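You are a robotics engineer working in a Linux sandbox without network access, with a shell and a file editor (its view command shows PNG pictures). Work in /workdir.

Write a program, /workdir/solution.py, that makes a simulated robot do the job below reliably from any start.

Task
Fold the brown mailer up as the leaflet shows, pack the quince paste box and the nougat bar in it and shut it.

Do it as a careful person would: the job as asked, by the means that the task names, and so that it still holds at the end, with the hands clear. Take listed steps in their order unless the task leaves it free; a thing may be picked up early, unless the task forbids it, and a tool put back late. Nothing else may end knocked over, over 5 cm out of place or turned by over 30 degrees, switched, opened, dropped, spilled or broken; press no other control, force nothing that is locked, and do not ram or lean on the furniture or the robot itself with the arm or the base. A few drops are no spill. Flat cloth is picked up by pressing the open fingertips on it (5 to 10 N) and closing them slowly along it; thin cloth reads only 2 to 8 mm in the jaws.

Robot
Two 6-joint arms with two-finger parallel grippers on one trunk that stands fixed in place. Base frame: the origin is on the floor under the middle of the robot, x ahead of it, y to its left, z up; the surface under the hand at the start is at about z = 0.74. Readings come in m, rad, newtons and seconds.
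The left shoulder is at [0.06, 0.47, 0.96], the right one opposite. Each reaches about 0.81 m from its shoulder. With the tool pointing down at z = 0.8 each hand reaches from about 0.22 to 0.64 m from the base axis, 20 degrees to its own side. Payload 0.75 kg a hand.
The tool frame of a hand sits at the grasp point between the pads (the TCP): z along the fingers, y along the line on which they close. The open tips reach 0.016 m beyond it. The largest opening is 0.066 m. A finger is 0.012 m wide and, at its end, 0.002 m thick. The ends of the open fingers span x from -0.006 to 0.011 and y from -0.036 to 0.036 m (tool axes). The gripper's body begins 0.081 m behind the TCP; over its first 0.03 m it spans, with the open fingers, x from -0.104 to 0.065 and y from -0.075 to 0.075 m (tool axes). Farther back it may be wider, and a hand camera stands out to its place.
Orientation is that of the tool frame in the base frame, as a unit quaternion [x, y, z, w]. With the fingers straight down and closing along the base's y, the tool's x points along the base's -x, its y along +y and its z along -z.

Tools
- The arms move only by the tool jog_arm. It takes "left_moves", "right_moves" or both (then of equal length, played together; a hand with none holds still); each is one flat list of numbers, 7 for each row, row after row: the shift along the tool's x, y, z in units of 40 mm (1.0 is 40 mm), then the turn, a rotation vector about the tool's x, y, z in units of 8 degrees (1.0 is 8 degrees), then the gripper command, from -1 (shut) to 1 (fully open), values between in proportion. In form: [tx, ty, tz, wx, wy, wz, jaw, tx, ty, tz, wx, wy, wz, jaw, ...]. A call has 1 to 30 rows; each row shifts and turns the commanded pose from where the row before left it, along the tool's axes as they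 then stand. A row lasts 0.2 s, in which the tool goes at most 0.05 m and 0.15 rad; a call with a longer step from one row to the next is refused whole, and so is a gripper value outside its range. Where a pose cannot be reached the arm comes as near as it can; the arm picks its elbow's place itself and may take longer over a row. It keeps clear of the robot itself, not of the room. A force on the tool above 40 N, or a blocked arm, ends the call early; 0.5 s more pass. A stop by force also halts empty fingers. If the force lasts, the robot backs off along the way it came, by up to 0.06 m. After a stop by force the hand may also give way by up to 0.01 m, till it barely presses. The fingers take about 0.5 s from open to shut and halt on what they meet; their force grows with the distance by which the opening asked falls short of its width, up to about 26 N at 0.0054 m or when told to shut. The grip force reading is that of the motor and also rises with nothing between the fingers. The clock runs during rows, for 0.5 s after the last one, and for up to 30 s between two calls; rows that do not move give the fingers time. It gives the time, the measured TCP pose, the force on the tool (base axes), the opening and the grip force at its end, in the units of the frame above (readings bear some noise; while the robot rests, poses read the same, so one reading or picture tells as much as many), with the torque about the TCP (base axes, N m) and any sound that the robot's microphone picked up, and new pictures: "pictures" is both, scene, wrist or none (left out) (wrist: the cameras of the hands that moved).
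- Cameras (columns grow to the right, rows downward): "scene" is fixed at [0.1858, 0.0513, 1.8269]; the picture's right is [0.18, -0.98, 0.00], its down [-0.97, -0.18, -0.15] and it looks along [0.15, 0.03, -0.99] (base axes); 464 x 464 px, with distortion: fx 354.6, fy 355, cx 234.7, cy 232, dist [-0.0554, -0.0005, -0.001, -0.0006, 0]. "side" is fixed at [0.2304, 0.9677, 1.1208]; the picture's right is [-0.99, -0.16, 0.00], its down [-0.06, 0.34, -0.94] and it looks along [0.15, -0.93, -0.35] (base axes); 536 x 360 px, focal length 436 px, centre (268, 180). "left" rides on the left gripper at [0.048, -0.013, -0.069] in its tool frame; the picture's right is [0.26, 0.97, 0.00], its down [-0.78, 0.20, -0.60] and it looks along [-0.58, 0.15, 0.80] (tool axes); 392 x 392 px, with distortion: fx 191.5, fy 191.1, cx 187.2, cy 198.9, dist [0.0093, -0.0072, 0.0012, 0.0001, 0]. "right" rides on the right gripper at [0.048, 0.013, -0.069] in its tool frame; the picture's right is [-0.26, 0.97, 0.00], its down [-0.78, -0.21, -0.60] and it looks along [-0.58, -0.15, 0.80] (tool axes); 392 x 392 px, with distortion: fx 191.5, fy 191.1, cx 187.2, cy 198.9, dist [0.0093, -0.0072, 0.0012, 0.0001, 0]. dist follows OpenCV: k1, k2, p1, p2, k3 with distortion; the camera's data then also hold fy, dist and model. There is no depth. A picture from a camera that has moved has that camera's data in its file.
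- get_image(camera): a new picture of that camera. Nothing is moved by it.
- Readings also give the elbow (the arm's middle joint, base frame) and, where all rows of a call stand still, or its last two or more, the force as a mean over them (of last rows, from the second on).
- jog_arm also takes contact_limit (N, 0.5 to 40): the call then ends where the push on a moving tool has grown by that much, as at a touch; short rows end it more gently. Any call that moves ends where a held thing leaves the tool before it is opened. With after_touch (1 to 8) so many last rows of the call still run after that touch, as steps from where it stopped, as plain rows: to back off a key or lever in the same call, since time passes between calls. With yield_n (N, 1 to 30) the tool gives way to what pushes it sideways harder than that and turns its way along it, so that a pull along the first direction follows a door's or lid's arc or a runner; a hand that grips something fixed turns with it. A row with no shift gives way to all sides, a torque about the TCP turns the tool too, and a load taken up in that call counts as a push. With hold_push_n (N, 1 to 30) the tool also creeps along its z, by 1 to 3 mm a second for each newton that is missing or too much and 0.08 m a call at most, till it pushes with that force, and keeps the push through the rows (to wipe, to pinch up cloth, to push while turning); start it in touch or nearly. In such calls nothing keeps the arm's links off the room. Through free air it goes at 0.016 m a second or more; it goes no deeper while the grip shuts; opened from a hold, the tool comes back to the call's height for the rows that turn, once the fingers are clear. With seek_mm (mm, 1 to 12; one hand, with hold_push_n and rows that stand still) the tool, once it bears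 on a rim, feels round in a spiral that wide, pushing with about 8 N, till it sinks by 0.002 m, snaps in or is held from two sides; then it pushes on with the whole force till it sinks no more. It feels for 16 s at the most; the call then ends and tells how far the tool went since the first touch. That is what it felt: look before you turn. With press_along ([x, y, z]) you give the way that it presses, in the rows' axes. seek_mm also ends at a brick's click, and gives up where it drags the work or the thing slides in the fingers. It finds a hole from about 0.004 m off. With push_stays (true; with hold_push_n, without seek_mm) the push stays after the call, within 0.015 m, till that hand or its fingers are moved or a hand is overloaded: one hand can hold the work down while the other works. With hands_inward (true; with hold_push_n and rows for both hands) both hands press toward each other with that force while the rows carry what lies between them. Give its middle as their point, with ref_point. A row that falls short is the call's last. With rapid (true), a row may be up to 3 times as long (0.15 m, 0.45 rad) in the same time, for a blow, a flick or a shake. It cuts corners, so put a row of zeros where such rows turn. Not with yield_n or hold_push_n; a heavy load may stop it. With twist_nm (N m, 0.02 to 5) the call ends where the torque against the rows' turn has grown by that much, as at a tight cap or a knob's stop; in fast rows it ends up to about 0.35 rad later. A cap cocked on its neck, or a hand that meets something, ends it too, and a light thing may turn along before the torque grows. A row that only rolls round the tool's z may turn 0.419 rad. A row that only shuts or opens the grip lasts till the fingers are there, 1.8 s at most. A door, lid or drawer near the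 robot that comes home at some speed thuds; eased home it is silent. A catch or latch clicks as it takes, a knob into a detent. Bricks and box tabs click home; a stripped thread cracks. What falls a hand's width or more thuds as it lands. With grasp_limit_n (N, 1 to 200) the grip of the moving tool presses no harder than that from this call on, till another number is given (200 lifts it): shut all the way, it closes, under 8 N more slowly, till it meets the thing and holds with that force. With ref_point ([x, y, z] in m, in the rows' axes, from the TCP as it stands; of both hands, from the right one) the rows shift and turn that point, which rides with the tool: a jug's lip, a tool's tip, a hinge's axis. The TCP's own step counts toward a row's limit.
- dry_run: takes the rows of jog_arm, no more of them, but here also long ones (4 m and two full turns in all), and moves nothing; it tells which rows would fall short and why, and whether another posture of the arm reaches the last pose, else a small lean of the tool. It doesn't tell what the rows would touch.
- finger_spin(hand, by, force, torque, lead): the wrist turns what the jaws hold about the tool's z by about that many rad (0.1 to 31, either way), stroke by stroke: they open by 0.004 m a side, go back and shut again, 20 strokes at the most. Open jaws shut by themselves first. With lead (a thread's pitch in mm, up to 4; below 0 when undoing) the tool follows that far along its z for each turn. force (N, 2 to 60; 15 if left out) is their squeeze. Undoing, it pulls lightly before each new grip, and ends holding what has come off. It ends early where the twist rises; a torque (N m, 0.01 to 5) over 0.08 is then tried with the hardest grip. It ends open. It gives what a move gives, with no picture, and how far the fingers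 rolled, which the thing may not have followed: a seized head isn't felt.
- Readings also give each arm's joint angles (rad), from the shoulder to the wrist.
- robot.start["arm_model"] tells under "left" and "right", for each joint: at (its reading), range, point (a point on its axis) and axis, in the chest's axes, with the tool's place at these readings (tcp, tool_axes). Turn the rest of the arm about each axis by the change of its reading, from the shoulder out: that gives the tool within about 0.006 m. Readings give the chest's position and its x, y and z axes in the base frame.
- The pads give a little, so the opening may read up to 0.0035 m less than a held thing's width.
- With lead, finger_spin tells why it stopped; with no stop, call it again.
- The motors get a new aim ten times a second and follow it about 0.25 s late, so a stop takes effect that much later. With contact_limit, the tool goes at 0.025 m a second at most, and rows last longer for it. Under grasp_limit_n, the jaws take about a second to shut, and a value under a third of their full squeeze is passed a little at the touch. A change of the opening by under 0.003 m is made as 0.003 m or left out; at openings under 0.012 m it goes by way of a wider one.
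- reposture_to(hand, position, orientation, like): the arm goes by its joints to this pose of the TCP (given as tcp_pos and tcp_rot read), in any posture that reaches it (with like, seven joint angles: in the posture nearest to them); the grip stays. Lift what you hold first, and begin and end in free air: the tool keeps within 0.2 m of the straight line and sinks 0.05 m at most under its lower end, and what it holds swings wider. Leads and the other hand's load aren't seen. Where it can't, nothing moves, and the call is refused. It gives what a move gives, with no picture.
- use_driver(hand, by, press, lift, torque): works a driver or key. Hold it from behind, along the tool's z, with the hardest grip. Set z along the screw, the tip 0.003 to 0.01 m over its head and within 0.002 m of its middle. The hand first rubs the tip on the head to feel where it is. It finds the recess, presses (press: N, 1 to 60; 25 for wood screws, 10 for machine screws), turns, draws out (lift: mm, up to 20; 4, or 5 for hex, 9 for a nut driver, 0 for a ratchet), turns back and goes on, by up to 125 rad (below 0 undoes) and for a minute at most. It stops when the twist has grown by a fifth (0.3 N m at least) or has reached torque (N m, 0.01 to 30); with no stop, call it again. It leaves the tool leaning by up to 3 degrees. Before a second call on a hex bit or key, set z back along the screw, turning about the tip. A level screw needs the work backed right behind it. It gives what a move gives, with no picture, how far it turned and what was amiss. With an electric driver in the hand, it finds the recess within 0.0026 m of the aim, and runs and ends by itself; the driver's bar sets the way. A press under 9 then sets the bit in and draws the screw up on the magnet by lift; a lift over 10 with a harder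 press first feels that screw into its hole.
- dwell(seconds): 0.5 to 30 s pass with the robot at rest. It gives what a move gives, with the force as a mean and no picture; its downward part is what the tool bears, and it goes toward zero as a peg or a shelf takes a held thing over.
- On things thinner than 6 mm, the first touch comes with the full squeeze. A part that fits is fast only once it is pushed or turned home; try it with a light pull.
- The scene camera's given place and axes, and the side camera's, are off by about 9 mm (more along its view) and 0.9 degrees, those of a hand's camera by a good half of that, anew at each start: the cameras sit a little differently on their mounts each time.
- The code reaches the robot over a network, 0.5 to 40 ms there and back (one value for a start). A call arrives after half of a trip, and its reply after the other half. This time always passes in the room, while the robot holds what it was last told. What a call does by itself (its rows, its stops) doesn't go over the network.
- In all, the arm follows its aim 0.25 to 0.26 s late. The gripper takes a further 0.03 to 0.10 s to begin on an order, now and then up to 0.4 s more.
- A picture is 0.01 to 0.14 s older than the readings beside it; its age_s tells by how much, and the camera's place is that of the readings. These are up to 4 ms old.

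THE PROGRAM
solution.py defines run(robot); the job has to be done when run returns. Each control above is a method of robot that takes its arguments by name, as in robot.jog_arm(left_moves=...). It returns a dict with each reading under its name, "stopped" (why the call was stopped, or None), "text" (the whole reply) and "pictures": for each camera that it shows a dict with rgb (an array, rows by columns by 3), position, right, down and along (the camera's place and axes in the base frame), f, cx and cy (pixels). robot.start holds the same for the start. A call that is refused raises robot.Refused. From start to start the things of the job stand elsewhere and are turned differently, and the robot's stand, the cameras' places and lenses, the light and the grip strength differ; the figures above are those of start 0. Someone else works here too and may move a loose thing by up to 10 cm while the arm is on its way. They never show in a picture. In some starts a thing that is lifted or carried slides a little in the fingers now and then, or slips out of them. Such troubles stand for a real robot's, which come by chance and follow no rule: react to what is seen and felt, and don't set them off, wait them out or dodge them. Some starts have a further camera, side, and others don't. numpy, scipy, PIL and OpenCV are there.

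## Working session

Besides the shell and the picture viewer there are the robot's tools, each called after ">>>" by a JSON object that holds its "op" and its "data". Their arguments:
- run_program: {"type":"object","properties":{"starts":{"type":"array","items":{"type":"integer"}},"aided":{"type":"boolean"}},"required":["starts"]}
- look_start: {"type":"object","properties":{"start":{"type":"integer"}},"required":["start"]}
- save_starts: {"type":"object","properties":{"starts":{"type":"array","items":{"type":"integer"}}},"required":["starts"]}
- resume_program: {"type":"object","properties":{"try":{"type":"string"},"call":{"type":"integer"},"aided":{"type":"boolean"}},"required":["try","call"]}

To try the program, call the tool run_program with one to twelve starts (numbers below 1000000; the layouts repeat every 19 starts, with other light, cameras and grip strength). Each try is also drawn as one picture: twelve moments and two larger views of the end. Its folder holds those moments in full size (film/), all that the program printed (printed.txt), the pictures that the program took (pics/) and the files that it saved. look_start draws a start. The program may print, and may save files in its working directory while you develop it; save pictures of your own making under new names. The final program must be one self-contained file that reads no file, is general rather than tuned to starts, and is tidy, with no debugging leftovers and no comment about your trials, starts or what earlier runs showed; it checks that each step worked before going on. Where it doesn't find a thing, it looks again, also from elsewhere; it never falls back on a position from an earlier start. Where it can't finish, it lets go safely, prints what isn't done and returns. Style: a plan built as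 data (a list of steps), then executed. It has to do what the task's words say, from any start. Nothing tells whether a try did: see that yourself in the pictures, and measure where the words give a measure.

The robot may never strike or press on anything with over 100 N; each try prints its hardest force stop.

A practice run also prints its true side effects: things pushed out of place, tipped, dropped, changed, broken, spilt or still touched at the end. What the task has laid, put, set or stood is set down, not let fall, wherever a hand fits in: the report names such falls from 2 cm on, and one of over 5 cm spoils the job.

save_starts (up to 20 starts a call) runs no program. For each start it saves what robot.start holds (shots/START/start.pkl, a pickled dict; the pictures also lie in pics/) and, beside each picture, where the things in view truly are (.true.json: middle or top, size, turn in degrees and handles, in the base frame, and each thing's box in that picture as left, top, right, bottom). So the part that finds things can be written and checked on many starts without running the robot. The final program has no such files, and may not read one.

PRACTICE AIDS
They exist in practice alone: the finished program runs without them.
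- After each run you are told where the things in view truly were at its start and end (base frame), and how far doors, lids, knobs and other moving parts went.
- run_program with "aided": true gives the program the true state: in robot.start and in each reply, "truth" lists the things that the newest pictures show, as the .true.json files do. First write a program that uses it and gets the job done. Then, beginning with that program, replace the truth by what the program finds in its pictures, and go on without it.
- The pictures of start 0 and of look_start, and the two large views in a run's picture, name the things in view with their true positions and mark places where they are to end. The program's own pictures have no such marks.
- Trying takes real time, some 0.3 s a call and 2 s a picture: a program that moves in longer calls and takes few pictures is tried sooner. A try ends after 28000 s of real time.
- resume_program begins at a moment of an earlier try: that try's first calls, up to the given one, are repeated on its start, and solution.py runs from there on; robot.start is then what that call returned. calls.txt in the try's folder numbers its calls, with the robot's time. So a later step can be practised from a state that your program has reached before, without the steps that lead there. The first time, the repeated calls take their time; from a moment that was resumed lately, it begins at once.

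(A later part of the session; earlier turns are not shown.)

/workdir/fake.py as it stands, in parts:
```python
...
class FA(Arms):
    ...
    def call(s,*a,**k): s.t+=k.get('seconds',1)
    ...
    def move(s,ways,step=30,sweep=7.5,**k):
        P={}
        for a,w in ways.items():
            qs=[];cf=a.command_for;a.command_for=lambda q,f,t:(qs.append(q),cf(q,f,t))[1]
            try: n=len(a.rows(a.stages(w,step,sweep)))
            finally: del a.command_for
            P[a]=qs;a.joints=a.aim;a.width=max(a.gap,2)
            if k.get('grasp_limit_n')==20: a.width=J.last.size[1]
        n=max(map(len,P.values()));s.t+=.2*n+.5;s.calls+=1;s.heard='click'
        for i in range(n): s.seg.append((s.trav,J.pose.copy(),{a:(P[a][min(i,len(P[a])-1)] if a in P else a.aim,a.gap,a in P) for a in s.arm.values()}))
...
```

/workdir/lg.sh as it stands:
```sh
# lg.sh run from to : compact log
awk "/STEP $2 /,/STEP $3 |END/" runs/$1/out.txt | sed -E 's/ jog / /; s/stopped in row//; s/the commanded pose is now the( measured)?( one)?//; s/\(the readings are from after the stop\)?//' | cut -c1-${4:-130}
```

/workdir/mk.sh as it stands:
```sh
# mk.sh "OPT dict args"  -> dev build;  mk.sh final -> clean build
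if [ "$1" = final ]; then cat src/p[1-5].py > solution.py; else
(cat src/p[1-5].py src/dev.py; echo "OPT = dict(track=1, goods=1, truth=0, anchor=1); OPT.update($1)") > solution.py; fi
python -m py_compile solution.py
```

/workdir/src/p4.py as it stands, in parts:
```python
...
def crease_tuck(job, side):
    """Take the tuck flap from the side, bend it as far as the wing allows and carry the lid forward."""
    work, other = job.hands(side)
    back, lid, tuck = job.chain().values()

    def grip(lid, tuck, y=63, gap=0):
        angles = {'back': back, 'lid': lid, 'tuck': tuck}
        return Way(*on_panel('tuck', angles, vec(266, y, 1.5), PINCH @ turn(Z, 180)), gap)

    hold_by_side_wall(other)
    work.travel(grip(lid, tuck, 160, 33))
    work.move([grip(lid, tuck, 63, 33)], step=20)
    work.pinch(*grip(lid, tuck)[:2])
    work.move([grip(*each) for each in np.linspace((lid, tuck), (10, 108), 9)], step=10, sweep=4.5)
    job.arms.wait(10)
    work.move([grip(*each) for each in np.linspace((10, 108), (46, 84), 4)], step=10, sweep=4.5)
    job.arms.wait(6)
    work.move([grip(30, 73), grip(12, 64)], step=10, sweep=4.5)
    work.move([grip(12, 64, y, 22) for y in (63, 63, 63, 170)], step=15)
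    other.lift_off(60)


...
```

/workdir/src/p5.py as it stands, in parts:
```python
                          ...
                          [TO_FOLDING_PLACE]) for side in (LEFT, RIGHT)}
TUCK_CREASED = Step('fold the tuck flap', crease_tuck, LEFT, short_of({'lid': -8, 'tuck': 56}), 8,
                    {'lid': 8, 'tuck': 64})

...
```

>>> {"op": "resume_program", "data": {"try": "053_start14", "call": 717, "aided": true}}

```text
start 14: the program ran to its end; ended at 1538 s after 48 calls; force stops 0; side effects: none; picture: runs/054_start14/film.png
truly, at the start (base frame, m): brown mailer middle [0.298, -0.08, 0.741], turned -90.0 degrees; quince paste box middle [0.308, -0.459, 0.749], turned 47.0 degrees; brown mailer inside top [0.302, -0.08, 0.743], turned -90.0 degrees; nougat bar middle [0.355, 0.318, 0.749], turned 179.0 degrees; brown mailer left back ear middle [0.385, 0.035, 0.741], turned to 0.0 degrees (shut 90.0, open 0.0); brown mailer left outer wall middle [0.298, 0.045, 0.741], turned to -0.0 degrees (shut 90.0, open 0.0); brown mailer left wall top middle [0.298, 0.08, 0.741], turned to 0.0 degrees (shut 90.0, open 0.0); brown mailer left inner wall middle [0.298, 0.114, 0.741], turned to 0.0 degrees (shut 90.0, open 0.0); brown mailer back wall middle [0.386, -0.08, 0.741], turned to -0.0 degrees (shut 90.0, open 0.0); brown mailer left lid wing middle [0.473, 0.025, 0.741], turned to 0.0 degrees (shut 90.0, open 0.0); brown mailer left front ear middle [0.211, 0.035, 0.741], turned to -0.0 degrees (shut 90.0, open 0.0); brown mailer lid middle [0.472, -0.08, 0.741], turned to -0.0 degrees (shut 90.0, open 0.0); brown mailer front wall middle [0.21, -0.08, 0.741], turned to 0.0 degrees (shut 90.0, open 0.0); brown mailer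 right back ear middle [0.385, -0.195, 0.741], turned to 0.0 degrees (shut 90.0, open 0.0); brown mailer tuck flap middle [0.555, -0.08, 0.741], turned to -0.0 degrees (shut 90.0, open 0.0); brown mailer right outer wall middle [0.298, -0.205, 0.741], turned to -0.0 degrees (shut 90.0, open 0.0)
truly, at the end (base frame, m): brown mailer middle [0.36, 0.022, 0.741], turned -90.0 degrees; quince paste box middle [0.38, 0.022, 0.752], turned 89.0 degrees; nougat bar middle [0.339, 0.023, 0.752], turned 89.0 degrees; brown mailer right wall top middle [0.36, -0.068, 0.804], turned to 94.9 degrees (shut 90.0, open 0.0); brown mailer left wall top middle [0.36, 0.113, 0.805], turned to 89.7 degrees (shut 90.0, open 0.0); brown mailer right back ear middle [0.391, -0.068, 0.771], turned to 89.5 degrees (shut 90.0, open 0.0); brown mailer right outer wall middle [0.36, -0.071, 0.773], turned to 89.6 degrees (shut 90.0, open 0.0); brown mailer left outer wall middle [0.36, 0.116, 0.773], turned to 89.6 degrees (shut 90.0, open 0.0); brown mailer right lid wing middle [0.361, -0.059, 0.779], turned to 91.0 degrees (shut 90.0, open 0.0); brown mailer left lid wing middle [0.361, 0.104, 0.779], turned to 90.8 degrees (shut 90.0, open 0.0); brown mailer right inner wall middle [0.36, -0.064, 0.773], turned to 84.8 degrees (shut 90.0, open 0.0); brown mailer left inner wall middle [0.36, 0.109, 0.774], turned to 89.6 degrees (shut 90.0, open 0.0); brown mailer right front ear middle [0.328, -0.068, 0.772], turned to 89.5 degrees (shut 90.0, open 0.0); brown mailer lid middle [0.36, 0.022, 0.802], turned to 91.5 degrees (shut 90.0, open 0.0); brown mailer back wall middle [0.416, 0.022, 0.773], turned to 90.9 degrees (shut 90.0, open 0.0); brown mailer tuck flap middle [0.306, 0.022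, 0.772], turned to 88.1 degrees (shut 90.0, open 0.0)
truly, parts that move: brown mailer left back ear turns from 90 (shut) to 0 (open) degrees: 0 at the start, 0 to 89.5 on the way, 89.5 at the end; brown mailer left outer wall turns from 90 (shut) to 0 (open) degrees: -0 at the start, -0 to 89.6 on the way, 89.6 at the end; brown mailer left wall top turns from 90 (shut) to 0 (open) degrees: 0 at the start, 0 to 90.1 on the way, 89.7 at the end; brown mailer left inner wall turns from 90 (shut) to 0 (open) degrees: 0 at the start, 0 to 89.6 on the way, 89.6 at the end; brown mailer back wall turns from 90 (shut) to 0 (open) degrees: -0 at the start, -0 to 91.2 on the way, 90.9 at the end; brown mailer left lid wing turns from 90 (shut) to 0 (open) degrees: 0 at the start, -0.9 to 154.6 on the way, 90.8 at the end; brown mailer left front ear turns from 90 (shut) to 0 (open) degrees: -0 at the start, -0 to 89.5 on the way, 89.5 at the end; brown mailer lid turns from 90 (shut) to 0 (open) degrees: -0 at the start, -53.9 to 91.5 on the way, 91.5 at the end
The mailer is folded, packed and shut.
```

```bash
cd /workdir; sh lg.sh 054_start14 14 99 120 | grep -v " rep "; sed -i 's/a.width=max(a.gap,2)/a.width=(max(a.gap,2) if a.gap>0 or a.width<30 or not hasattr(J,"last") or a.width!=J.last.size[1] else a.width)/' fake.py;  python fake.py 330 0 3 4,-2 | tail -n +6
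```

```text
STEP 14 fold the tuck flap call 717 t=1427
  718 1430s R[-4,-91,128] e[1.0,-1.7,-1.8] F2 w40 | beL=90 oL=90 tL=90 iL=90 B=90 wL=91 feL=90 L=-52 F=90 beR=90 oR=90 w
  719 1431s R[-5,-90,82] e[-0.5,-0.6,0.3] F6 w40 | 
  720 1433s R[-6,-88,70] e[-1.3,1.1,-1.4] F18 w40 | 
  721 1439s L[170,161,155] e[-0.3,0.6,-0.4] F2 w33 | 
  722 1441s L[172,63,155] e[1.6,-0.5,-0.6] F8 w33 | 
  723 1442s L[173,62,155] e[2.6,-1.3,-1.3] F5 w2 | 
  724 1449s L[33,62,186] e[28.8,-1.2,30.9] F8 w2 | L=-8 T=77
  725 1452s L[-1,61,154] e[-5.0,-1.9,-1.2] F4 w2 dP[3, -1, -2] | L=16 T=100 tR=93
  726 1462s dwe dP[3, -1, -2] | tR=95 iR=85
  727 1465s L[-49,62,116] e[1.5,-0.6,-0.1] F4 w2 | T=85 wR=94
  728 1471s dwe | 
  729 1474s L[-5,62,180] e[-1.5,-1.5,-0.4] F6 w2 | L=11 T=64 wR=91
  730 1477s L[-3,170,181] e[-0.1,-0.1,0.7] F7 w22 | L=7 T=59
  731 1479s R[-6,-87,132] e[-0.7,2.0,0.0] F7 w40 | L=4
  732 1484s L[51,214,215] e[0.8,-0.8,0.4] F7 w66 R[52,-214,218] e[1.6,0.9,3.3] F4 w66 | 
TRUE [359.  23.   0.] F=90 B=91 L=4 T=59 feL=90 beL=90 wL=91 oL=90 tL=90 iL=90 feR=90 beR=90 wR=91 oR=90 tR=95 iR=85
STEP 15 shut the lid call 737 t=1486
  738 1489s R[-4,-88,128] e[0.6,0.7,-1.6] F3 w40 | 
  739 1490s R[-4,-88,83] e[0.5,0.9,1.2] F5 w40 | 
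  740 1492s R[-7,-88,70] e[-1.7,1.3,-1.7] F17 w40 | 
  741 1493s L[49,160,227] e[0.1,0.3,-1.7] F7 w45 | 
  742 1495s L[58,-28,218] e[-0.8,1.9,-0.4] F11 w45 | 
  743 1496s L[58,-31,199] e[-0.2,-0.6,0.0] F3 w45 | 
  744 1499s L[4,-31,172] e[-0.4,-0.7,1.5] F10 w45 | L=23 T=61
  745 1501s L[-13,-31,153] e[-1.3,-0.7,2.4] F10 w45 | L=33 T=69
  746 1503s L[-17,-30,135] e[0.3,-0.3,1.4] F7 w45 | L=39 T=88
  747 1504s L[-14,-30,125] e[2.2,-0.2,4.9] F8 w45 | L=42 T=104
  748 1505s L[-13,-30,113] e[2.0,-0.4,1.9] F6 w45 | L=49 T=118
  749 1506s L[-16,-30,108] e[3.5,-0.1,6.3] F6 w45 | L=53
  750 1507s L[-19,-31,101] e[4.3,-0.8,6.2] F8 w45 | L=58
  751 1509s L[-24,-31,96] e[3.9,-1.0,8.4] F4 w45 | T=116
  752 1510s L[-26,-31,88] e[4.6,-1.2,4.4] F5 w46 | L=63
  753 1511s L[-31,-30,78] e[-2.5,0.0,-2.8] F6 w51 | L=72 T=102
  754 1513s L[-37,-28,72] e[-1.1,1.8,-4.8] F7 w60 | L=80 T=98
  755 1514s L[-39,-27,68] e[-0.1,3.0,-4.5] F6 w64 | L=87 T=92
  756 1515s L[-40,-26,66] e[0.0,3.6,-3.3] F14 w63 | L=91 T=88
  757 1528s dwe | 
  758 1532s L[-39,69,169] e[0.8,-0.8,-0.0] F7 w64 | 
  759 1533s R[-7,-88,131] e[-1.7,1.2,-0.3] F6 w40 | 
  760 1537s L[51,216,217] e[1.2,1.4,2.1] F5 w64 R[50,-213,216] e[-0.1,1.7,1.4] F3 w66 | 
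TRUE [360.  22.   0.] F=89 B=91 L=92 T=88 feL=90 beL=90 wL=91 oL=90 tL=90 iL=90 feR=90 beR=90 wR=91 oR=90 tR=95 iR=85
PRINT The mailer is folded, packed and shut.
END 765 1538.2 1.198974468
slide the mailer into place      t=866 reach 590 margin 10
shut the lid                     t=1035 reach 557 margin 20 rf-/wingR(5,0.1)
1034.8000000000004 310
```

View /workdir/runs/054_start14/film.png

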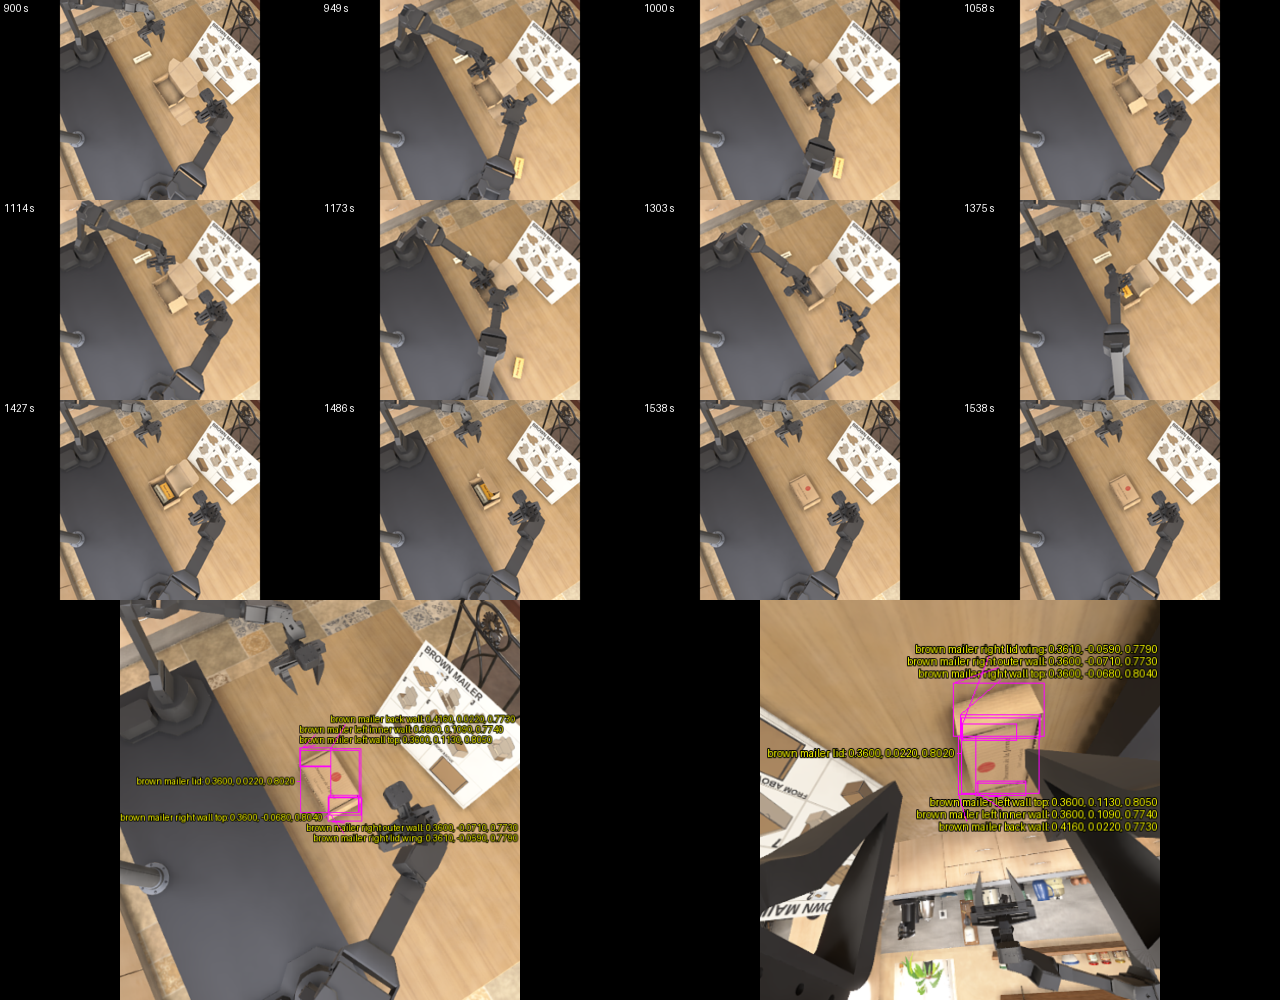

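```bash
cd /workdir; sed -i 's/(10, 108), 9)/(10, 103), 9)/; s/np.linspace((10, 108), (46, 84), 4)/np.linspace((10, 103), (46, 84), 4)/; s/grip(30, 73), grip(12, 64)/grip(30, 72), grip(10, 61)/; s/grip(12, 64, y, 22)/grip(10, 61, y, 22)/' src/p4.py; sed -i "s/short_of({'lid': -8, 'tuck': 56}), 8/short_of({'lid': -12, 'tuck': 52}), 8/; s/{'lid': 8, 'tuck': 64})/{'lid': 5, 'tuck': 59})/" src/p5.py; sh mk.sh "track=0,goods=0,truth=1,last=9,resume=('051_start14',9)"
```

```text
(no output)
```

>>> {"op": "resume_program", "data": {"try": "051_start14", "call": 443, "aided": true}}

```text
start 14: the program ran to its end; ended at 1049 s after 76 calls; force stops 0; side effects: none; picture: runs/055_start14/film.png
truly, at the start (base frame, m): brown mailer middle [0.298, -0.08, 0.741], turned -90.0 degrees; quince paste box middle [0.308, -0.459, 0.749], turned 47.0 degrees; brown mailer inside top [0.302, -0.08, 0.743], turned -90.0 degrees; nougat bar middle [0.355, 0.318, 0.749], turned 179.0 degrees; brown mailer left back ear middle [0.385, 0.035, 0.741], turned to 0.0 degrees (shut 90.0, open 0.0); brown mailer left outer wall middle [0.298, 0.045, 0.741], turned to -0.0 degrees (shut 90.0, open 0.0); brown mailer left wall top middle [0.298, 0.08, 0.741], turned to 0.0 degrees (shut 90.0, open 0.0); brown mailer left inner wall middle [0.298, 0.114, 0.741], turned to 0.0 degrees (shut 90.0, open 0.0); brown mailer back wall middle [0.386, -0.08, 0.741], turned to -0.0 degrees (shut 90.0, open 0.0); brown mailer left lid wing middle [0.473, 0.025, 0.741], turned to 0.0 degrees (shut 90.0, open 0.0); brown mailer left front ear middle [0.211, 0.035, 0.741], turned to -0.0 degrees (shut 90.0, open 0.0); brown mailer lid middle [0.472, -0.08, 0.741],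 turned to -0.0 degrees (shut 90.0, open 0.0); brown mailer front wall middle [0.21, -0.08, 0.741], turned to 0.0 degrees (shut 90.0, open 0.0); brown mailer right back ear middle [0.385, -0.195, 0.741], turned to 0.0 degrees (shut 90.0, open 0.0); brown mailer tuck flap middle [0.555, -0.08, 0.741], turned to -0.0 degrees (shut 90.0, open 0.0); brown mailer right outer wall middle [0.298, -0.205, 0.741], turned to -0.0 degrees (shut 90.0, open 0.0)
truly, at the end (base frame, m): brown mailer middle [0.375, 0.012, 0.741], turned -87.0 degrees; quince paste box middle [0.308, -0.459, 0.749], turned 47.0 degrees; brown mailer inside top [0.379, 0.012, 0.743], turned -87.0 degrees; nougat bar middle [0.355, 0.318, 0.749], turned 179.0 degrees; brown mailer right lid wing middle [0.477, -0.089, 0.843], turned to 9.4 degrees (shut 90.0, open 0.0); brown mailer left lid wing middle [0.469, 0.121, 0.84], turned to 0.3 degrees (shut 90.0, open 0.0); brown mailer right wall top middle [0.379, -0.078, 0.804], turned to 91.0 degrees (shut 90.0, open 0.0); brown mailer left wall top middle [0.37, 0.102, 0.805], turned to 90.0 degrees (shut 90.0, open 0.0); brown mailer right back ear middle [0.411, -0.077, 0.772], turned to 89.5 degrees (shut 90.0, open 0.0); brown mailer left back ear middle [0.402, 0.103, 0.772], turned to 89.5 degrees (shut 90.0, open 0.0); brown mailer right outer wall middle [0.379, -0.082, 0.773], turned to 89.6 degrees (shut 90.0, open 0.0); brown mailer left outer wall middle [0.37, 0.105, 0.773], turned to 89.6 degrees (shut 90.0, open 0.0); brown mailer right inner wall middle [0.379, -0.075, 0.773], turned to 88.3 degrees (shut 90.0, open 0.0); brown mailer left inner wall middle [0.371, 0.098, 0.774], turned to 89.3 degrees (shut 90.0, open 0.0); brown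 mailer right front ear middle [0.347, -0.08, 0.772], turned to 89.5 degrees (shut 90.0, open 0.0); brown mailer left front ear middle [0.339, 0.1, 0.772], turned to 89.5 degrees (shut 90.0, open 0.0)
truly, parts that move: brown mailer left back ear turns from 90 (shut) to 0 (open) degrees: 0 at the start, 0 to 89.5 on the way, 89.5 at the end; brown mailer left outer wall turns from 90 (shut) to 0 (open) degrees: -0 at the start, -0 to 89.6 on the way, 89.6 at the end; brown mailer left wall top turns from 90 (shut) to 0 (open) degrees: 0 at the start, 0 to 90.1 on the way, 90 at the end; brown mailer left inner wall turns from 90 (shut) to 0 (open) degrees: 0 at the start, 0 to 89.3 on the way, 89.3 at the end; brown mailer back wall turns from 90 (shut) to 0 (open) degrees: -0 at the start, -0 to 89.1 on the way, 89.1 at the end; brown mailer left lid wing turns from 90 (shut) to 0 (open) degrees: 0 at the start, 0 to 0.3 on the way, 0.3 at the end; brown mailer left front ear turns from 90 (shut) to 0 (open) degrees: -0 at the start, -0 to 89.5 on the way, 89.5 at the end; brown mailer lid turns from 90 (shut) to 0 (open) degrees: -0 at the start, -49 to -0 on the way, -49 at the end
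The mailer is folded, packed and shut.
```

```bash
cd /workdir; sh lg.sh 055_start14 9 10 120 | grep -v " rep " | tail -n +28 | head -90
```

```text
  476 967s L[-2,38,149] e[-1.5,0.6,-1.1] F8 w14 | 
  477 968s L[-2,37,11] e[-2.2,-0.3,-1.3] F1 w14 | 
  478 970s L[-1,35,5] e[-0.7,-2.1,3.1] F26 w14 | 
  479 974s R[0,-250,83] e[0.5,-0.2,-0.5] F2 w0 | 
  480 975s R[0,-240,6] e[-0.2,-0.3,-1.2] F5 w0 | 
  481 977s R[0,-215,3] e[0.4,-0.2,-0.8] F5 w0 | 
  482 978s R[2,-204,28] e[1.6,1.0,2.2] F5 w0 | oR=5 tR=3 iR=33
  483 980s R[1,-189,50] e[1.4,0.7,3.2] F4 w0 | oR=12 tR=6 iR=40
  484 982s R[1,-167,69] e[1.1,0.6,1.9] F4 w0 | oR=21 tR=10 iR=50
  485 984s R[0,-156,73] e[-0.3,0.6,-0.7] F2 w30 | oR=35 iR=52
  486 986s R[-1,-132,74] e[-0.7,1.6,-0.3] F6 w58 | oR=54
  487 988s R[-1,-101,74] e[-1.1,1.1,-1.9] F7 w61 | beR=88 oR=72 feR=88
  488 990s R[0,-79,74] e[0.1,0.8,-1.3] F9 w61 | beR=90 oR=90 tR=6 iR=41 feR=90
  489 992s R[0,-86,69] e[0.0,0.3,-0.6] F4 w44 | iR=37
  490 994s R[0,-90,68] e[-0.3,0.2,0.2] F4 w26 | tR=4 iR=34
  491 995s R[0,-92,67] e[0.1,0.1,1.8] F13 w21 | iR=32
  492 997s R[0,-90,66] e[0.1,0.6,0.5] F11 w22 | tR=13 iR=43
  493 999s R[0,-86,65] e[0.0,0.7,1.1] F6 w22 | tR=35 iR=48
  494 1000s R[-3,-85,52] e[-2.6,0.2,-6.3] F6 w22 | tR=84
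  495 1002s R[-3,-84,41] e[-2.7,0.8,-4.2] F7 w22 | tR=99 iR=52
  496 1012s dwe | iR=54
  497 1014s R[-3,-83,37] e[-3.1,1.1,-0.4] F13 w22 | 
  498 1015s R[0,-83,34] e[-0.4,1.9,7.4] F11 w23 | 
  499 1017s R[1,-82,28] e[0.8,0.6,-0.4] F9 w24 | iR=60
  500 1018s R[0,-79,20] e[0.0,1.1,0.9] F5 w29 | 
  501 1021s R[0,-89,23] e[-0.2,1.1,0.4] F14 w8 | tR=70 iR=110
  502 1022s R[0,-89,23] e[0.4,1.2,11.2] F23 w8 | 
  503 1023s R[1,-89,22] e[0.8,1.2,10.0] F26 w8 HEARD click, click | tR=80 iR=100
  504 1024s R[0,-89,22] e[0.3,1.1,6.8] F8 w8 | 
  505 1027s R[0,-88,122] e[0.4,0.6,1.6] F4 w34 | iR=98
  506 1029s L[1,36,154] e[1.0,-1.1,2.1] F4 w14 | 
  507 1030s L[1,200,201] e[1.5,0.1,1.3] F7 w14 | 
  508 1034s R[1,-88,122] e[0.9,0.5,2.4] F10 w60 | 
  510 1036s R[0,-89,75] e[0.3,-0.5,0.3] F3 w60 | 
  511 1038s R[0,-89,66] e[-0.0,-1.3,0.4] F9 w60 | tR=92 iR=88
  512 1040s R[0,-87,152] e[0.5,1.5,2.3] F3 w60 dP[-1, -2, 0] | 
  513 1046s L[45,214,214] e[-4.5,-1.5,-0.7] F7 w66 R[44,-197,207] e[-5.8,18.0,-7.5] F8 w66 dP[-1, -2, 0] | 
  514 1048s L[50,215,216] e[0.5,-0.2,1.3] F7 w66 R[51,-215,216] e[0.9,-0.0,1.0] F8 w66 dP[-1, -2, 0] | 
TRUE [375.  12.   3.] F=89 B=89 L=-49 feL=90 beL=90 oL=90 tL=90 iL=89 feR=90 beR=90 wR=9 oR=90 tR=91 iR=88
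PRINT The mailer is folded, packed and shut.
END 519 1049.3 1.422094586
```

```bash
cd /workdir; sh mk.sh "track=0,goods=0,truth=1"
```

```text
(no output)
```

>>> {"op": "run_program", "data": {"starts": [5,11], "aided": true}}

```text
start 5: the program ran to its end; ended at 1278 s after 597 calls; force stops 0; side effects: none; picture: runs/056_start5/film.png
truly, at the start (base frame, m): brown mailer middle [0.341, -0.081, 0.741], turned -93.0 degrees; quince paste box middle [0.377, -0.447, 0.749], turned -84.0 degrees; brown mailer inside top [0.345, -0.081, 0.743], turned -93.0 degrees; nougat bar middle [0.393, 0.33, 0.749], turned -85.0 degrees; brown mailer left wall top middle [0.348, 0.078, 0.741], turned to 0.0 degrees (shut 90.0, open 0.0); brown mailer left inner wall middle [0.35, 0.113, 0.741], turned to 0.0 degrees (shut 90.0, open 0.0); brown mailer left outer wall middle [0.347, 0.044, 0.741], turned to -0.0 degrees (shut 90.0, open 0.0); brown mailer left front ear middle [0.26, 0.038, 0.741], turned to -0.0 degrees (shut 90.0, open 0.0); brown mailer left back ear middle [0.433, 0.029, 0.741], turned to 0.0 degrees (shut 90.0, open 0.0); brown mailer right outer wall middle [0.335, -0.206, 0.741], turned to -0.0 degrees (shut 90.0, open 0.0); brown mailer front wall middle [0.253, -0.077, 0.741], turned to 0.0 degrees (shut 90.0, open 0.0); brown mailer right wall top middle [0.333, -0.241, 0.741], turned to 0.0 degrees (shut 90.0, open 0.0); brown mailer back wall middle [0.429, -0.086, 0.741], turned to -0.0 degrees (shut 90.0, open 0.0); brown mailer left lid wing middle [0.52, 0.015, 0.741], turned to 0.0 degrees (shut 90.0, open 0.0); brown mailer right inner wall middle [0.331, -0.275, 0.741], turned to 0.0 degrees (shut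 90.0, open 0.0); brown mailer right back ear middle [0.422, -0.2, 0.741], turned to 0.0 degrees (shut 90.0, open 0.0)
truly, at the end (base frame, m): brown mailer middle [0.363, 0.02, 0.741], turned -91.0 degrees; quince paste box middle [0.389, 0.016, 0.752], turned 89.0 degrees; brown mailer inside top [0.367, 0.02, 0.743], turned -91.0 degrees; nougat bar middle [0.337, 0.019, 0.752], turned -91.0 degrees; brown mailer right wall top middle [0.362, -0.07, 0.804], turned to 93.2 degrees (shut 90.0, open 0.0); brown mailer left wall top middle [0.365, 0.11, 0.805], turned to 90.1 degrees (shut 90.0, open 0.0); brown mailer right back ear middle [0.393, -0.071, 0.771], turned to 89.5 degrees (shut 90.0, open 0.0); brown mailer left back ear middle [0.396, 0.11, 0.771], turned to 89.5 degrees (shut 90.0, open 0.0); brown mailer right outer wall middle [0.362, -0.073, 0.773], turned to 89.6 degrees (shut 90.0, open 0.0); brown mailer left outer wall middle [0.365, 0.114, 0.773], turned to 89.6 degrees (shut 90.0, open 0.0); brown mailer right lid wing middle [0.363, -0.062, 0.779], turned to 91.0 degrees (shut 90.0, open 0.0); brown mailer left lid wing middle [0.366, 0.101, 0.779], turned to 91.5 degrees (shut 90.0, open 0.0); brown mailer right inner wall middle [0.362, -0.066, 0.773], turned to 86.2 degrees (shut 90.0, open 0.0); brown mailer left inner wall middle [0.365, 0.106, 0.774], turned to 89.2 degrees (shut 90.0, open 0.0); brown mailer right front ear middle [0.33, -0.069, 0.772], turned to 89.5 degrees (shut 90.0, open 0.0); brown mailer left front ear middle [0.333, 0.111, 0.772], turned to 89.5 degrees (shut 90.0, open 0.0)
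truly, parts that move: brown mailer left wall top turns from 90 (shut) to 0 (open) degrees: 0 at the start, -0.2 to 99.7 on the way, 90.1 at the end; brown mailer left inner wall turns from 90 (shut) to 0 (open) degrees: 0 at the start, -0.1 to 110.5 on the way, 89.2 at the end; brown mailer left outer wall turns from 90 (shut) to 0 (open) degrees: -0 at the start, -0.1 to 90.8 on the way, 89.6 at the end; brown mailer left front ear turns from 90 (shut) to 0 (open) degrees: -0 at the start, -43 to 144.2 on the way, 89.5 at the end; brown mailer left back ear turns from 90 (shut) to 0 (open) degrees: 0 at the start, -44.3 to 146.3 on the way, 89.5 at the end; brown mailer right outer wall turns from 90 (shut) to 0 (open) degrees: -0 at the start, -0.1 to 90.4 on the way, 89.6 at the end; brown mailer front wall turns from 90 (shut) to 0 (open) degrees: 0 at the start, 0 to 150.6 on the way, 89.4 at the end; brown mailer right wall top turns from 90 (shut) to 0 (open) degrees: 0 at the start, 0 to 99.3 on the way, 93.2 at the end
The mailer is folded, packed and shut.

start 11: the program ran to its end; ended at 1298 s after 619 calls; force stops 1, the hardest at 40 N; side effects: none; picture: runs/056_start11/film.png
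truly, at the start (base frame, m): brown mailer middle [0.29, 0.11, 0.741], turned -89.0 degrees; quince paste box middle [0.353, -0.265, 0.749], turned -102.0 degrees; brown mailer inside top [0.294, 0.11, 0.743], turned -89.0 degrees; nougat bar middle [0.323, 0.532, 0.749], turned -120.0 degrees; brown mailer right outer wall middle [0.293, -0.015, 0.741], turned to -0.0 degrees (shut 90.0, open 0.0); brown mailer right wall top middle [0.293, -0.05, 0.741], turned to 0.0 degrees (shut 90.0, open 0.0); brown mailer right front ear middle [0.206, -0.007, 0.741], turned to -0.0 degrees (shut 90.0, open 0.0); brown mailer right back ear middle [0.379, -0.004, 0.741], turned to 0.0 degrees (shut 90.0, open 0.0); brown mailer right inner wall middle [0.294, -0.085, 0.741], turned to 0.0 degrees (shut 90.0, open 0.0); brown mailer front wall middle [0.203, 0.108, 0.741], turned to 0.0 degrees (shut 90.0, open 0.0); brown mailer back wall middle [0.378, 0.111, 0.741], turned to -0.0 degrees (shut 90.0, open 0.0); brown mailer right lid wing middle [0.467, 0.008, 0.741], turned to 0.0 degrees (shut 90.0, open 0.0); brown mailer lid middle [0.465, 0.113, 0.741], turned to -0.0 degrees (shut 90.0, open 0.0); brown mailer left outer wall middle [0.288, 0.235, 0.741], turned to -0.0 degrees (shut 90.0, open 0.0); brown mailer left front ear middle [0.201, 0.223, 0.741], turned to -0.0 degrees (shut 90.0, open 0.0); brown mailer left back ear middle [0.375, 0.226, 0.741], turned to 0.0 degrees (shut 90.0, open 0.0)
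truly, at the end (base frame, m): brown mailer middle [0.386, 0.004, 0.741], turned -83.0 degrees; quince paste box middle [0.409, 0.006, 0.752], turned -83.0 degrees; brown mailer inside top [0.39, 0.004, 0.743], turned -83.0 degrees; nougat bar middle [0.358, 0.002, 0.752], turned 96.0 degrees; brown mailer left wall top middle [0.375, 0.093, 0.805], turned to 89.7 degrees (shut 90.0, open 0.0); brown mailer right wall top middle [0.396, -0.086, 0.804], turned to 93.8 degrees (shut 90.0, open 0.0); brown mailer left back ear middle [0.406, 0.097, 0.771], turned to 89.5 degrees (shut 90.0, open 0.0); brown mailer right back ear middle [0.427, -0.082, 0.771], turned to 89.5 degrees (shut 90.0, open 0.0); brown mailer left outer wall middle [0.375, 0.097, 0.773], turned to 89.6 degrees (shut 90.0, open 0.0); brown mailer right outer wall middle [0.397, -0.089, 0.773], turned to 89.6 degrees (shut 90.0, open 0.0); brown mailer right lid wing middle [0.396, -0.078, 0.779], turned to 88.6 degrees (shut 90.0, open 0.0); brown mailer left lid wing middle [0.377, 0.085, 0.779], turned to 91.2 degrees (shut 90.0, open 0.0); brown mailer left inner wall middle [0.375, 0.09, 0.774], turned to 89.6 degrees (shut 90.0, open 0.0); brown mailer right inner wall middle [0.396, -0.082, 0.773], turned to 86.0 degrees (shut 90.0, open 0.0); brown mailer left front ear middle [0.343, 0.09, 0.772], turned to 89.5 degrees (shut 90.0, open 0.0); brown mailer right front ear middle [0.365, -0.089, 0.772], turned to 89.5 degrees (shut 90.0, open 0.0)
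truly, parts that move: brown mailer right outer wall turns from 90 (shut) to 0 (open) degrees: -0 at the start, -0 to 90.4 on the way, 89.6 at the end; brown mailer right wall top turns from 90 (shut) to 0 (open) degrees: 0 at the start, -1.2 to 99.4 on the way, 93.8 at the end; brown mailer right front ear turns from 90 (shut) to 0 (open) degrees: -0 at the start, -53.3 to 143.9 on the way, 89.5 at the end; brown mailer right back ear turns from 90 (shut) to 0 (open) degrees: 0 at the start, -44.6 to 146.3 on the way, 89.5 at the end; brown mailer right inner wall turns from 90 (shut) to 0 (open) degrees: 0 at the start, -0.1 to 110.8 on the way, 86 at the end; brown mailer front wall turns from 90 (shut) to 0 (open) degrees: 0 at the start, 0 to 153.4 on the way, 89.2 at the end; brown mailer back wall turns from 90 (shut) to 0 (open) degrees: -0 at the start, -0.1 to 163 on the way, 91.1 at the end; brown mailer right lid wing turns from 90 (shut) to 0 (open) degrees: 0 at the start, -0.6 to 155.1 on the way, 88.6 at the end
slide the mailer into place: stopped in row 14 (left hand): the force on the tool passed its limit at 40 N (the readings are from after the stop); the commanded pose is now the measured one
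shut the lid: the fingers are stuck
The mailer is folded, packed and shut.
```

```bash
cd /workdir; for r in 056 057; do f=$(ls -d runs/${r}_*); echo $f; grep -E "^(STEP|NEED|PRINT|TRUE|END|CAL|Trace)|STOP" $f/out.txt | grep -v "held thing" | cut -c1-150; done
```

```text
runs/056_start11 runs/056_start5
runs/056_start5/out.txt:STEP 0 find the flat mailer call 0 t=0
runs/056_start5/out.txt:CAL [335.9 -82.   -3.1] true [341. -81.  -3.]
runs/056_start5/out.txt:TRUE [341. -81.  -3.] 
runs/056_start5/out.txt:STEP 1 make room beside the mailer call 56 t=124
runs/056_start5/out.txt:TRUE [341. -81.  -3.] 
runs/056_start5/out.txt:STEP 2 make room beside the mailer call 64 t=135
runs/056_start5/out.txt:TRUE [341. -81.  -3.] 
runs/056_start5/out.txt:STEP 3 lift the back wall call 86 t=166
runs/056_start5/out.txt:NEED slide the mailer into place call 86
runs/056_start5/out.txt:TRUE [326. -17.  -3.] 
runs/056_start5/out.txt:NEED raise a wing call 97
runs/056_start5/out.txt:TRUE [327. -19.  -3.] wR=12
runs/056_start5/out.txt:TRUE [325. -19.  -4.] B=44 wR=10
runs/056_start5/out.txt:STEP 4 fold the front wall up call 137 t=267
runs/056_start5/out.txt:NEED slide the mailer into place call 137
runs/056_start5/out.txt:TRUE [381. -17.  -3.] B=40 wR=10
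runs/056_start5/out.txt:NEED raise the front wall call 149
runs/056_start5/out.txt:TRUE [384. -19.  -1.] F=15 B=40 wR=10
runs/056_start5/out.txt:TRUE [385. -21.   0.] F=32 B=40 wR=10
runs/056_start5/out.txt:TRUE [387. -22.   2.] F=90 B=40 feL=-21 feR=-21 wR=10
runs/056_start5/out.txt:STEP 5 fold the back wall up call 202 t=407
runs/056_start5/out.txt:NEED slide the mailer into place call 202
runs/056_start5/out.txt:TRUE [377. -18.   1.] F=89 B=40 feL=-21 feR=-21 wR=10
runs/056_start5/out.txt:TRUE [381. -16.   0.] F=89 B=95 L=-49 feL=-21 beL=-44 feR=-21 beR=-44 wR=9
runs/056_start5/out.txt:STEP 6 fold the ears in call 236 t=476
runs/056_start5/out.txt:TRUE [380. -17.   0.] F=83 B=82 L=-48 feL=86 beL=87 feR=-21 beR=-44 wR=10
runs/056_start5/out.txt:STEP 7 fold the ears in call 259 t=545
runs/056_start5/out.txt:TRUE [380. -18.   0.] F=83 B=79 L=-48 feL=86 beL=87 feR=85 beR=87 wR=10
runs/056_start5/out.txt:STEP 8 roll a side wall in call 282 t=613
runs/056_start5/out.txt:NEED set the walls upright call 282
runs/056_start5/out.txt:TRUE [381. -20.   0.] F=87 B=92 L=-50 feL=85 beL=87 feR=85 beR=87 wR=9
runs/056_start5/out.txt:NEED raise a side wall call 305
runs/056_start5/out.txt:TRUE [381. -20.  -1.] F=87 B=91 L=-50 feL=85 beL=87 iL=24 feR=85 beR=87 wR=9
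runs/056_start5/out.txt:TRUE [380. -18.  -1.] F=88 B=90 L=-50 feL=90 beL=90 oL=90 tL=90 iL=89 feR=85 beR=87 wR=10
runs/056_start5/out.txt:STEP 9 roll a side wall in call 368 t=788
runs/056_start5/out.txt:NEED raise a side wall call 368
runs/056_start5/out.txt:TRUE [382. -20.  -1.] F=88 B=90 L=-50 feL=90 beL=90 oL=90 tL=90 iL=89 feR=85 beR=87 wR=10 iR=27
runs/056_start5/out.txt:TRUE [382. -24.  -1.] F=89 B=90 L=-50 feL=90 beL=90 oL=90 tL=90 iL=89 feR=90 beR=90 wR=10 oR=90 tR=93 iR=87
runs/056_start5/out.txt:STEP 10 fold a wing in call 433 t=920
runs/056_start5/out.txt:NEED slide the mailer into place call 433
runs/056_start5/out.txt:TRUE [377. -16.   0.] F=89 B=90 L=-50 feL=90 beL=90 oL=90 tL=90 iL=89 feR=90 beR=90 wR=10 oR=90 tR=92 iR=87
runs/056_start5/out.txt:TRUE [375. -15.   1.] F=90 B=90 L=-51 feL=90 beL=90 wL=92 oL=90 tL=90 iL=89 feR=90 beR=90 wR=10 oR=90 tR=92 iR=87
runs/056_start5/out.txt:STEP 11 fold a wing in call 469 t=1004
runs/056_start5/out.txt:TRUE [376. -17.   0.] F=90 B=90 L=-52 feL=90 beL=90 wL=92 oL=90 tL=90 iL=89 feR=90 beR=90 wR=92 oR=90 tR=92 iR=87
runs/056_start5/out.txt:STEP 12 pack the quince paste box call 493 t=1070
runs/056_start5/out.txt:NEED slide the mailer into place call 493
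runs/056_start5/out.txt:TRUE [363.  20.  -2.] F=90 B=90 L=-50 feL=90 beL=90 wL=91 oL=90 tL=90 iL=89 feR=90 beR=90 wR=91 oR=90 tR=92 iR=87
runs/056_start5/out.txt:TRUE [365.  20.  -1.] F=90 B=90 L=-50 feL=90 beL=90 wL=91 oL=90 tL=90 iL=89 feR=90 beR=90 wR=91 oR=90 tR=92 iR=87
runs/056_start5/out.txt:STEP 13 pack the nougat bar call 527 t=1130
runs/056_start5/out.txt:TRUE [363.  21.  -1.] F=89 B=90 L=-50 feL=90 beL=90 wL=91 oL=90 tL=90 iL=89 feR=90 beR=90 wR=91 oR=90 tR=92 iR=87
runs/056_start5/out.txt:STEP 14 fold the tuck flap call 549 t=1166
runs/056_start5/out.txt:TRUE [363.  20.  -1.] F=90 B=91 L=8 T=59 feL=90 beL=90 wL=92 oL=90 tL=90 iL=89 feR=90 beR=90 wR=91 oR=90 tR=93 iR=87
runs/056_start5/out.txt:STEP 15 shut the lid call 569 t=1226
runs/056_start5/out.txt:TRUE [363.  20.  -1.] F=89 B=91 L=92 T=88 feL=90 beL=90 wL=92 oL=90 tL=90 iL=89 feR=90 beR=90 wR=91 oR=90 tR=93 iR=86
runs/056_start5/out.txt:PRINT The mailer is folded, packed and shut.
runs/056_start5/out.txt:END 597 1277.9 43.219735118
grep: runs/056_start11: Is a directory
ls: cannot access 'runs/057_*': No such file or directory
grep: /out.txt: No such file or directory
```

```bash
cd /workdir; cat > sm.sh <<'EOF'
# sm.sh run : one-line-per-step summary
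grep -E "^(STEP|NEED|PRINT|END|CAL|Trace)|STOP" runs/$1/out.txt | grep -v "held thing" | sed -E 's/^STEP ([0-9]+) .* call ([0-9]+) .*/\n\1@\2/; s/^NEED (.*) call.*/[\1]/; s/slide the mailer into place/slide/' | cut -c1-150 | tr '\n' ' '; echo
EOF
sh sm.sh 056_start11; grep -B8 -A6 "passed its limit" runs/056_start11/out.txt | head -16| cut -c1-130; sh lg.sh 056_start11 14 99 120 | grep -v " rep "; sh lg.sh 056_start5 4 5 120 | sed -n '11,22p'
```

```text
 0@0 CAL [292.9 110.7   1.6] true [290. 110.   1.]  1@56  2@78  3@86 [slide]   91 176s jog L[73,-86,4] e[-6.7,15.6,1.5] F2 w66 STOP stopped in row 14 (left hand): the force on the tool passed its limit at 40 N (the reading dP[3 PRINT slide: stopped in row 14 (left hand): the force on the tool passed its limit at 40 N (the readings are from after the stop); the commanded pose  [raise a wing]  4@155 [slide] [raise the front wall]  5@202 [slide]  6@236 [slide]  7@270  8@293 [set the walls upright] [raise a side wall]  9@378 [raise a side wall]  10@461  11@484  12@508  13@530  14@553  15@573 PRINT shut the lid: the fingers are stuck PRINT The mailer is folded, packed and shut. END 619 1297.7 41.264720261 
  83 166s rep R[52,-212,215] e[1.7,3.3,0.3] F3 w66 | 
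TRUE [290. 110.   1.] 
STEP 3 lift the back wall call 86 t=166
NEED slide the mailer into place call 86
  87 169s jog L[44,-1,150] e[-1.2,-0.6,0.2] F7 w66 | 
  88 171s jog L[44,-1,10] e[-1.2,-0.7,-1.7] F2 w66 | 
  89 172s jog L[44,0,3] e[-1.3,-0.2,1.1] F31 w66 | 
  90 173s jog L[44,0,3] e[-1.4,-0.4,1.2] F27 w66 | 
  91 176s jog L[73,-86,4] e[-6.7,15.6,1.5] F2 w66 STOP stopped in row 14 (left hand): the force on the tool passed its limit at 40
PRINT slide the mailer into place: stopped in row 14 (left hand): the force on the tool passed its limit at 40 N (the readings are
  92 179s jog L[74,-88,120] e[2.0,-2.6,-3.9] F4 w66 dP[31, -81, 1] | 
  93 180s jog L[75,-88,188] e[3.4,-3.0,-2.4] F3 w66 dP[31, -81, 1] | 
  94 181s jog R[52,-210,214] e[0.7,0.9,-1.2] F4 w66 dP[31, -81, 1] | 
  95 182s jog R[52,-210,214] e[0.8,1.1,-1.1] F4 w66 dP[31, -81, 1] | 
  96 186s jog L[50,212,214] e[-0.3,-3.4,-1.1] F4 w66 R[48,-217,211] e[-1.6,-1.9,-3.7] F6 w66 dP[31, -81, 1] | 
  97 187s rep L[48,215,214] e[-1.5,-0.4,-0.9] F7 w66 dP[31, -81, 1] | 
STEP 14 fold the tuck flap call 553 t=1163
  554 1166s R[-5,-89,129] e[-0.5,-0.4,-0.8] F3 w40 | 
  555 1167s R[-6,-89,81] e[-0.6,-0.1,-0.7] F6 w40 | 
  556 1168s R[-6,-87,71] e[-1.4,2.3,-0.6] F20 w40 | 
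  557 1175s L[170,160,156] e[-0.2,0.4,0.3] F3 w33 | 
  558 1176s L[169,64,156] e[-1.1,1.0,0.2] F9 w33 | 
  559 1178s L[171,63,156] e[0.7,0.3,-0.2] F5 w2 | 
  560 1185s L[34,63,188] e[31.1,-0.5,29.8] F6 w2 | L=-8 T=74
  561 1188s L[-1,62,157] e[-4.2,-0.9,-1.0] F5 w2 | L=12 T=99
  562 1198s dwe | tR=95 iR=85
  563 1201s L[-52,63,116] e[-1.4,-0.1,-0.3] F4 w2 | T=85
  564 1207s dwe | 
  565 1210s L[1,63,184] e[-0.8,-0.5,-0.1] F6 w2 | L=7 T=63
  566 1213s L[1,170,184] e[-1.2,0.3,-0.2] F6 w22 | T=58
  567 1215s R[-6,-87,131] e[-1.1,2.0,-0.2] F7 w40 dP[7, -2, 3] | L=-5
  568 1220s L[50,215,215] e[0.2,0.0,0.1] F8 w66 R[51,-215,217] e[0.9,-0.1,2.2] F3 w66 dP[12, -4, 5] | 
TRUE [387.  13.   5.] F=90 B=91 L=-5 T=58 feL=90 beL=90 wL=91 oL=90 tL=90 iL=90 feR=90 beR=90 wR=88 oR=90 tR=95 iR=85
STEP 15 shut the lid call 573 t=1222
  574 1224s R[-5,-89,129] e[0.5,0.0,-0.3] F2 w40 | 
  575 1226s R[-6,-88,82] e[-0.6,0.5,0.6] F7 w40 | 
  576 1227s R[-7,-85,71] e[-2.1,4.3,-1.0] F17 w40 | 
  577 1228s L[71,159,230] e[0.3,-0.7,-0.7] F7 w45 | 
  578 1230s L[79,-28,219] e[-1.4,1.8,-1.8] F12 w45 | 
  579 1232s L[80,-31,200] e[-0.6,-0.9,-0.3] F15 w45 | 
  580 1235s L[6,-30,173] e[2.3,0.0,2.6] F10 w44 | L=16 T=74
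  581 1237s L[0,-30,167] e[11.9,0.3,16.3] F15 w46 | T=82
PRINT shut the lid: the fingers are stuck
  582 1239s L[-11,-9,187] e[0.3,1.6,-3.2] F5 w60 dP[-2, 1, 1] | L=7 T=58
  583 1239s L[-11,-9,189] e[1.0,2.1,-1.5] F7 w60 dP[-2, 1, 1] | 
  584 1242s R[-6,-203,109] e[-1.5,0.1,-0.0] F7 w54 dP[-1, -10, 2] | 
  585 1243s R[-5,-204,189] e[-0.2,-1.0,-0.6] F3 w54 dP[-1, -10, 2] | 
  586 1246s L[50,214,213] e[-0.1,-1.4,-1.5] F7 w66 R[51,-215,216] e[1.0,0.1,1.2] F4 w66 dP[-1, -10, 2] | 
TRUE [386.   3.   7.] F=90 B=90 L=6 T=58 feL=90 beL=90 wL=91 oL=90 tL=90 iL=90 feR=90 beR=90 wR=87 oR=90 tR=95 iR=85
  592 1250s R[-5,-90,129] e[0.1,-1.1,-0.6] F2 w40 | 
  593 1251s R[-6,-90,83] e[-1.4,-0.9,1.2] F7 w40 | 
  594 1252s R[-6,-90,70] e[-1.3,-0.8,-1.9] F18 w40 | 
  595 1253s L[46,160,229] e[1.7,-0.0,0.7] F6 w45 | 
  596 1255s L[52,-30,218] e[-1.7,0.1,0.1] F12 w45 | 
  597 1257s L[52,-31,195] e[-2.3,-0.6,-3.4] F2 w45 | 
  598 1260s L[5,-31,172] e[0.5,-0.8,1.8] F9 w45 | L=23 T=61
  599 1261s L[-12,-31,153] e[-0.8,-0.6,2.4] F10 w45 | L=33 T=70
  600 1263s L[-18,-30,136] e[-0.8,-0.3,3.1] F8 w45 | L=39 T=86
  601 1264s L[-16,-30,125] e[0.7,-0.1,4.5] F6 w46 | L=43 T=104
  602 1265s L[-14,-30,115] e[0.8,-0.0,3.2] F7 w46 | L=48 T=118
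  603 1266s L[-15,-30,111] e[3.9,-0.4,9.0] F7 w46 | L=51 T=120
  604 1268s L[-19,-31,103] e[3.9,-0.8,9.1] F6 w45 | L=55
  605 1269s L[-23,-30,92] e[4.2,-0.4,4.1] F5 w45 | L=58
  606 1270s L[-25,-29,88] e[6.0,0.8,4.3] F5 w46 | L=61
  607 1272s L[-31,-29,78] e[-3.1,0.8,-3.2] F9 w51 | L=71 T=105
  608 1274s L[-36,-29,75] e[-0.5,1.2,-2.2] F6 w60 | L=76 T=101
  609 1275s L[-39,-28,69] e[0.6,2.2,-3.9] F7 w64 | L=86 T=94
  610 1276s L[-39,-27,64] e[0.4,2.9,-4.5] F11 w64 | L=91 T=88
  611 1288s dwe | 
  612 1292s L[-41,69,168] e[-1.0,-0.8,-1.2] F8 w64 | 
  613 1294s R[-5,-90,131] e[-0.4,-0.7,-0.7] F7 w40 | 
  614 1296s L[50,216,217] e[-0.1,0.7,2.0] F4 w64 R[49,-214,217] e[-0.8,0.8,1.7] F4 w66 | 
TRUE [386.   4.   7.] F=89 B=91 L=91 T=88 feL=90 beL=90 wL=91 oL=90 tL=90 iL=90 feR=90 beR=90 wR=89 oR=90 tR=94 iR=86
PRINT The mailer is folded, packed and shut.
END 619 1297.7 41.264720261
  146 285s rep R[51,-215,216] e[0.9,-0.2,0.8] F7 w66 dP[5, -2, -1] | 
TRUE [381. -17.  -3.] B=40 wR=10
NEED raise the front wall call 149
  150 291s L[32,59,151] e[0.1,-1.2,1.0] F7 w0 | 
  151 293s L[30,59,13] e[-1.5,-0.7,1.2] F6 w0 | 
  152 295s L[32,57,7] e[0.2,-2.6,4.6] F30 w0 | 
  153 295s L[32,57,7] e[0.2,-2.6,4.6] F29 w0 | 
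  154 298s R[-95,24,154] e[0.1,-0.8,1.2] F11 w66 | 
  155 299s R[-94,25,13] e[-0.8,0.4,-1.9] F3 w66 | 
  156 303s R[-86,25,2] e[-1.7,0.0,-0.1] F19 w66 | 
  157 307s R[-70,21,40] e[-9.0,-3.6,-9.9] F18 w66 dP[3, -2, 2] | F=39
  158 309s R[-95,25,41] e[-0.4,-0.2,1.0] F10 w66 dP[3, -2, 2] | F=15
```

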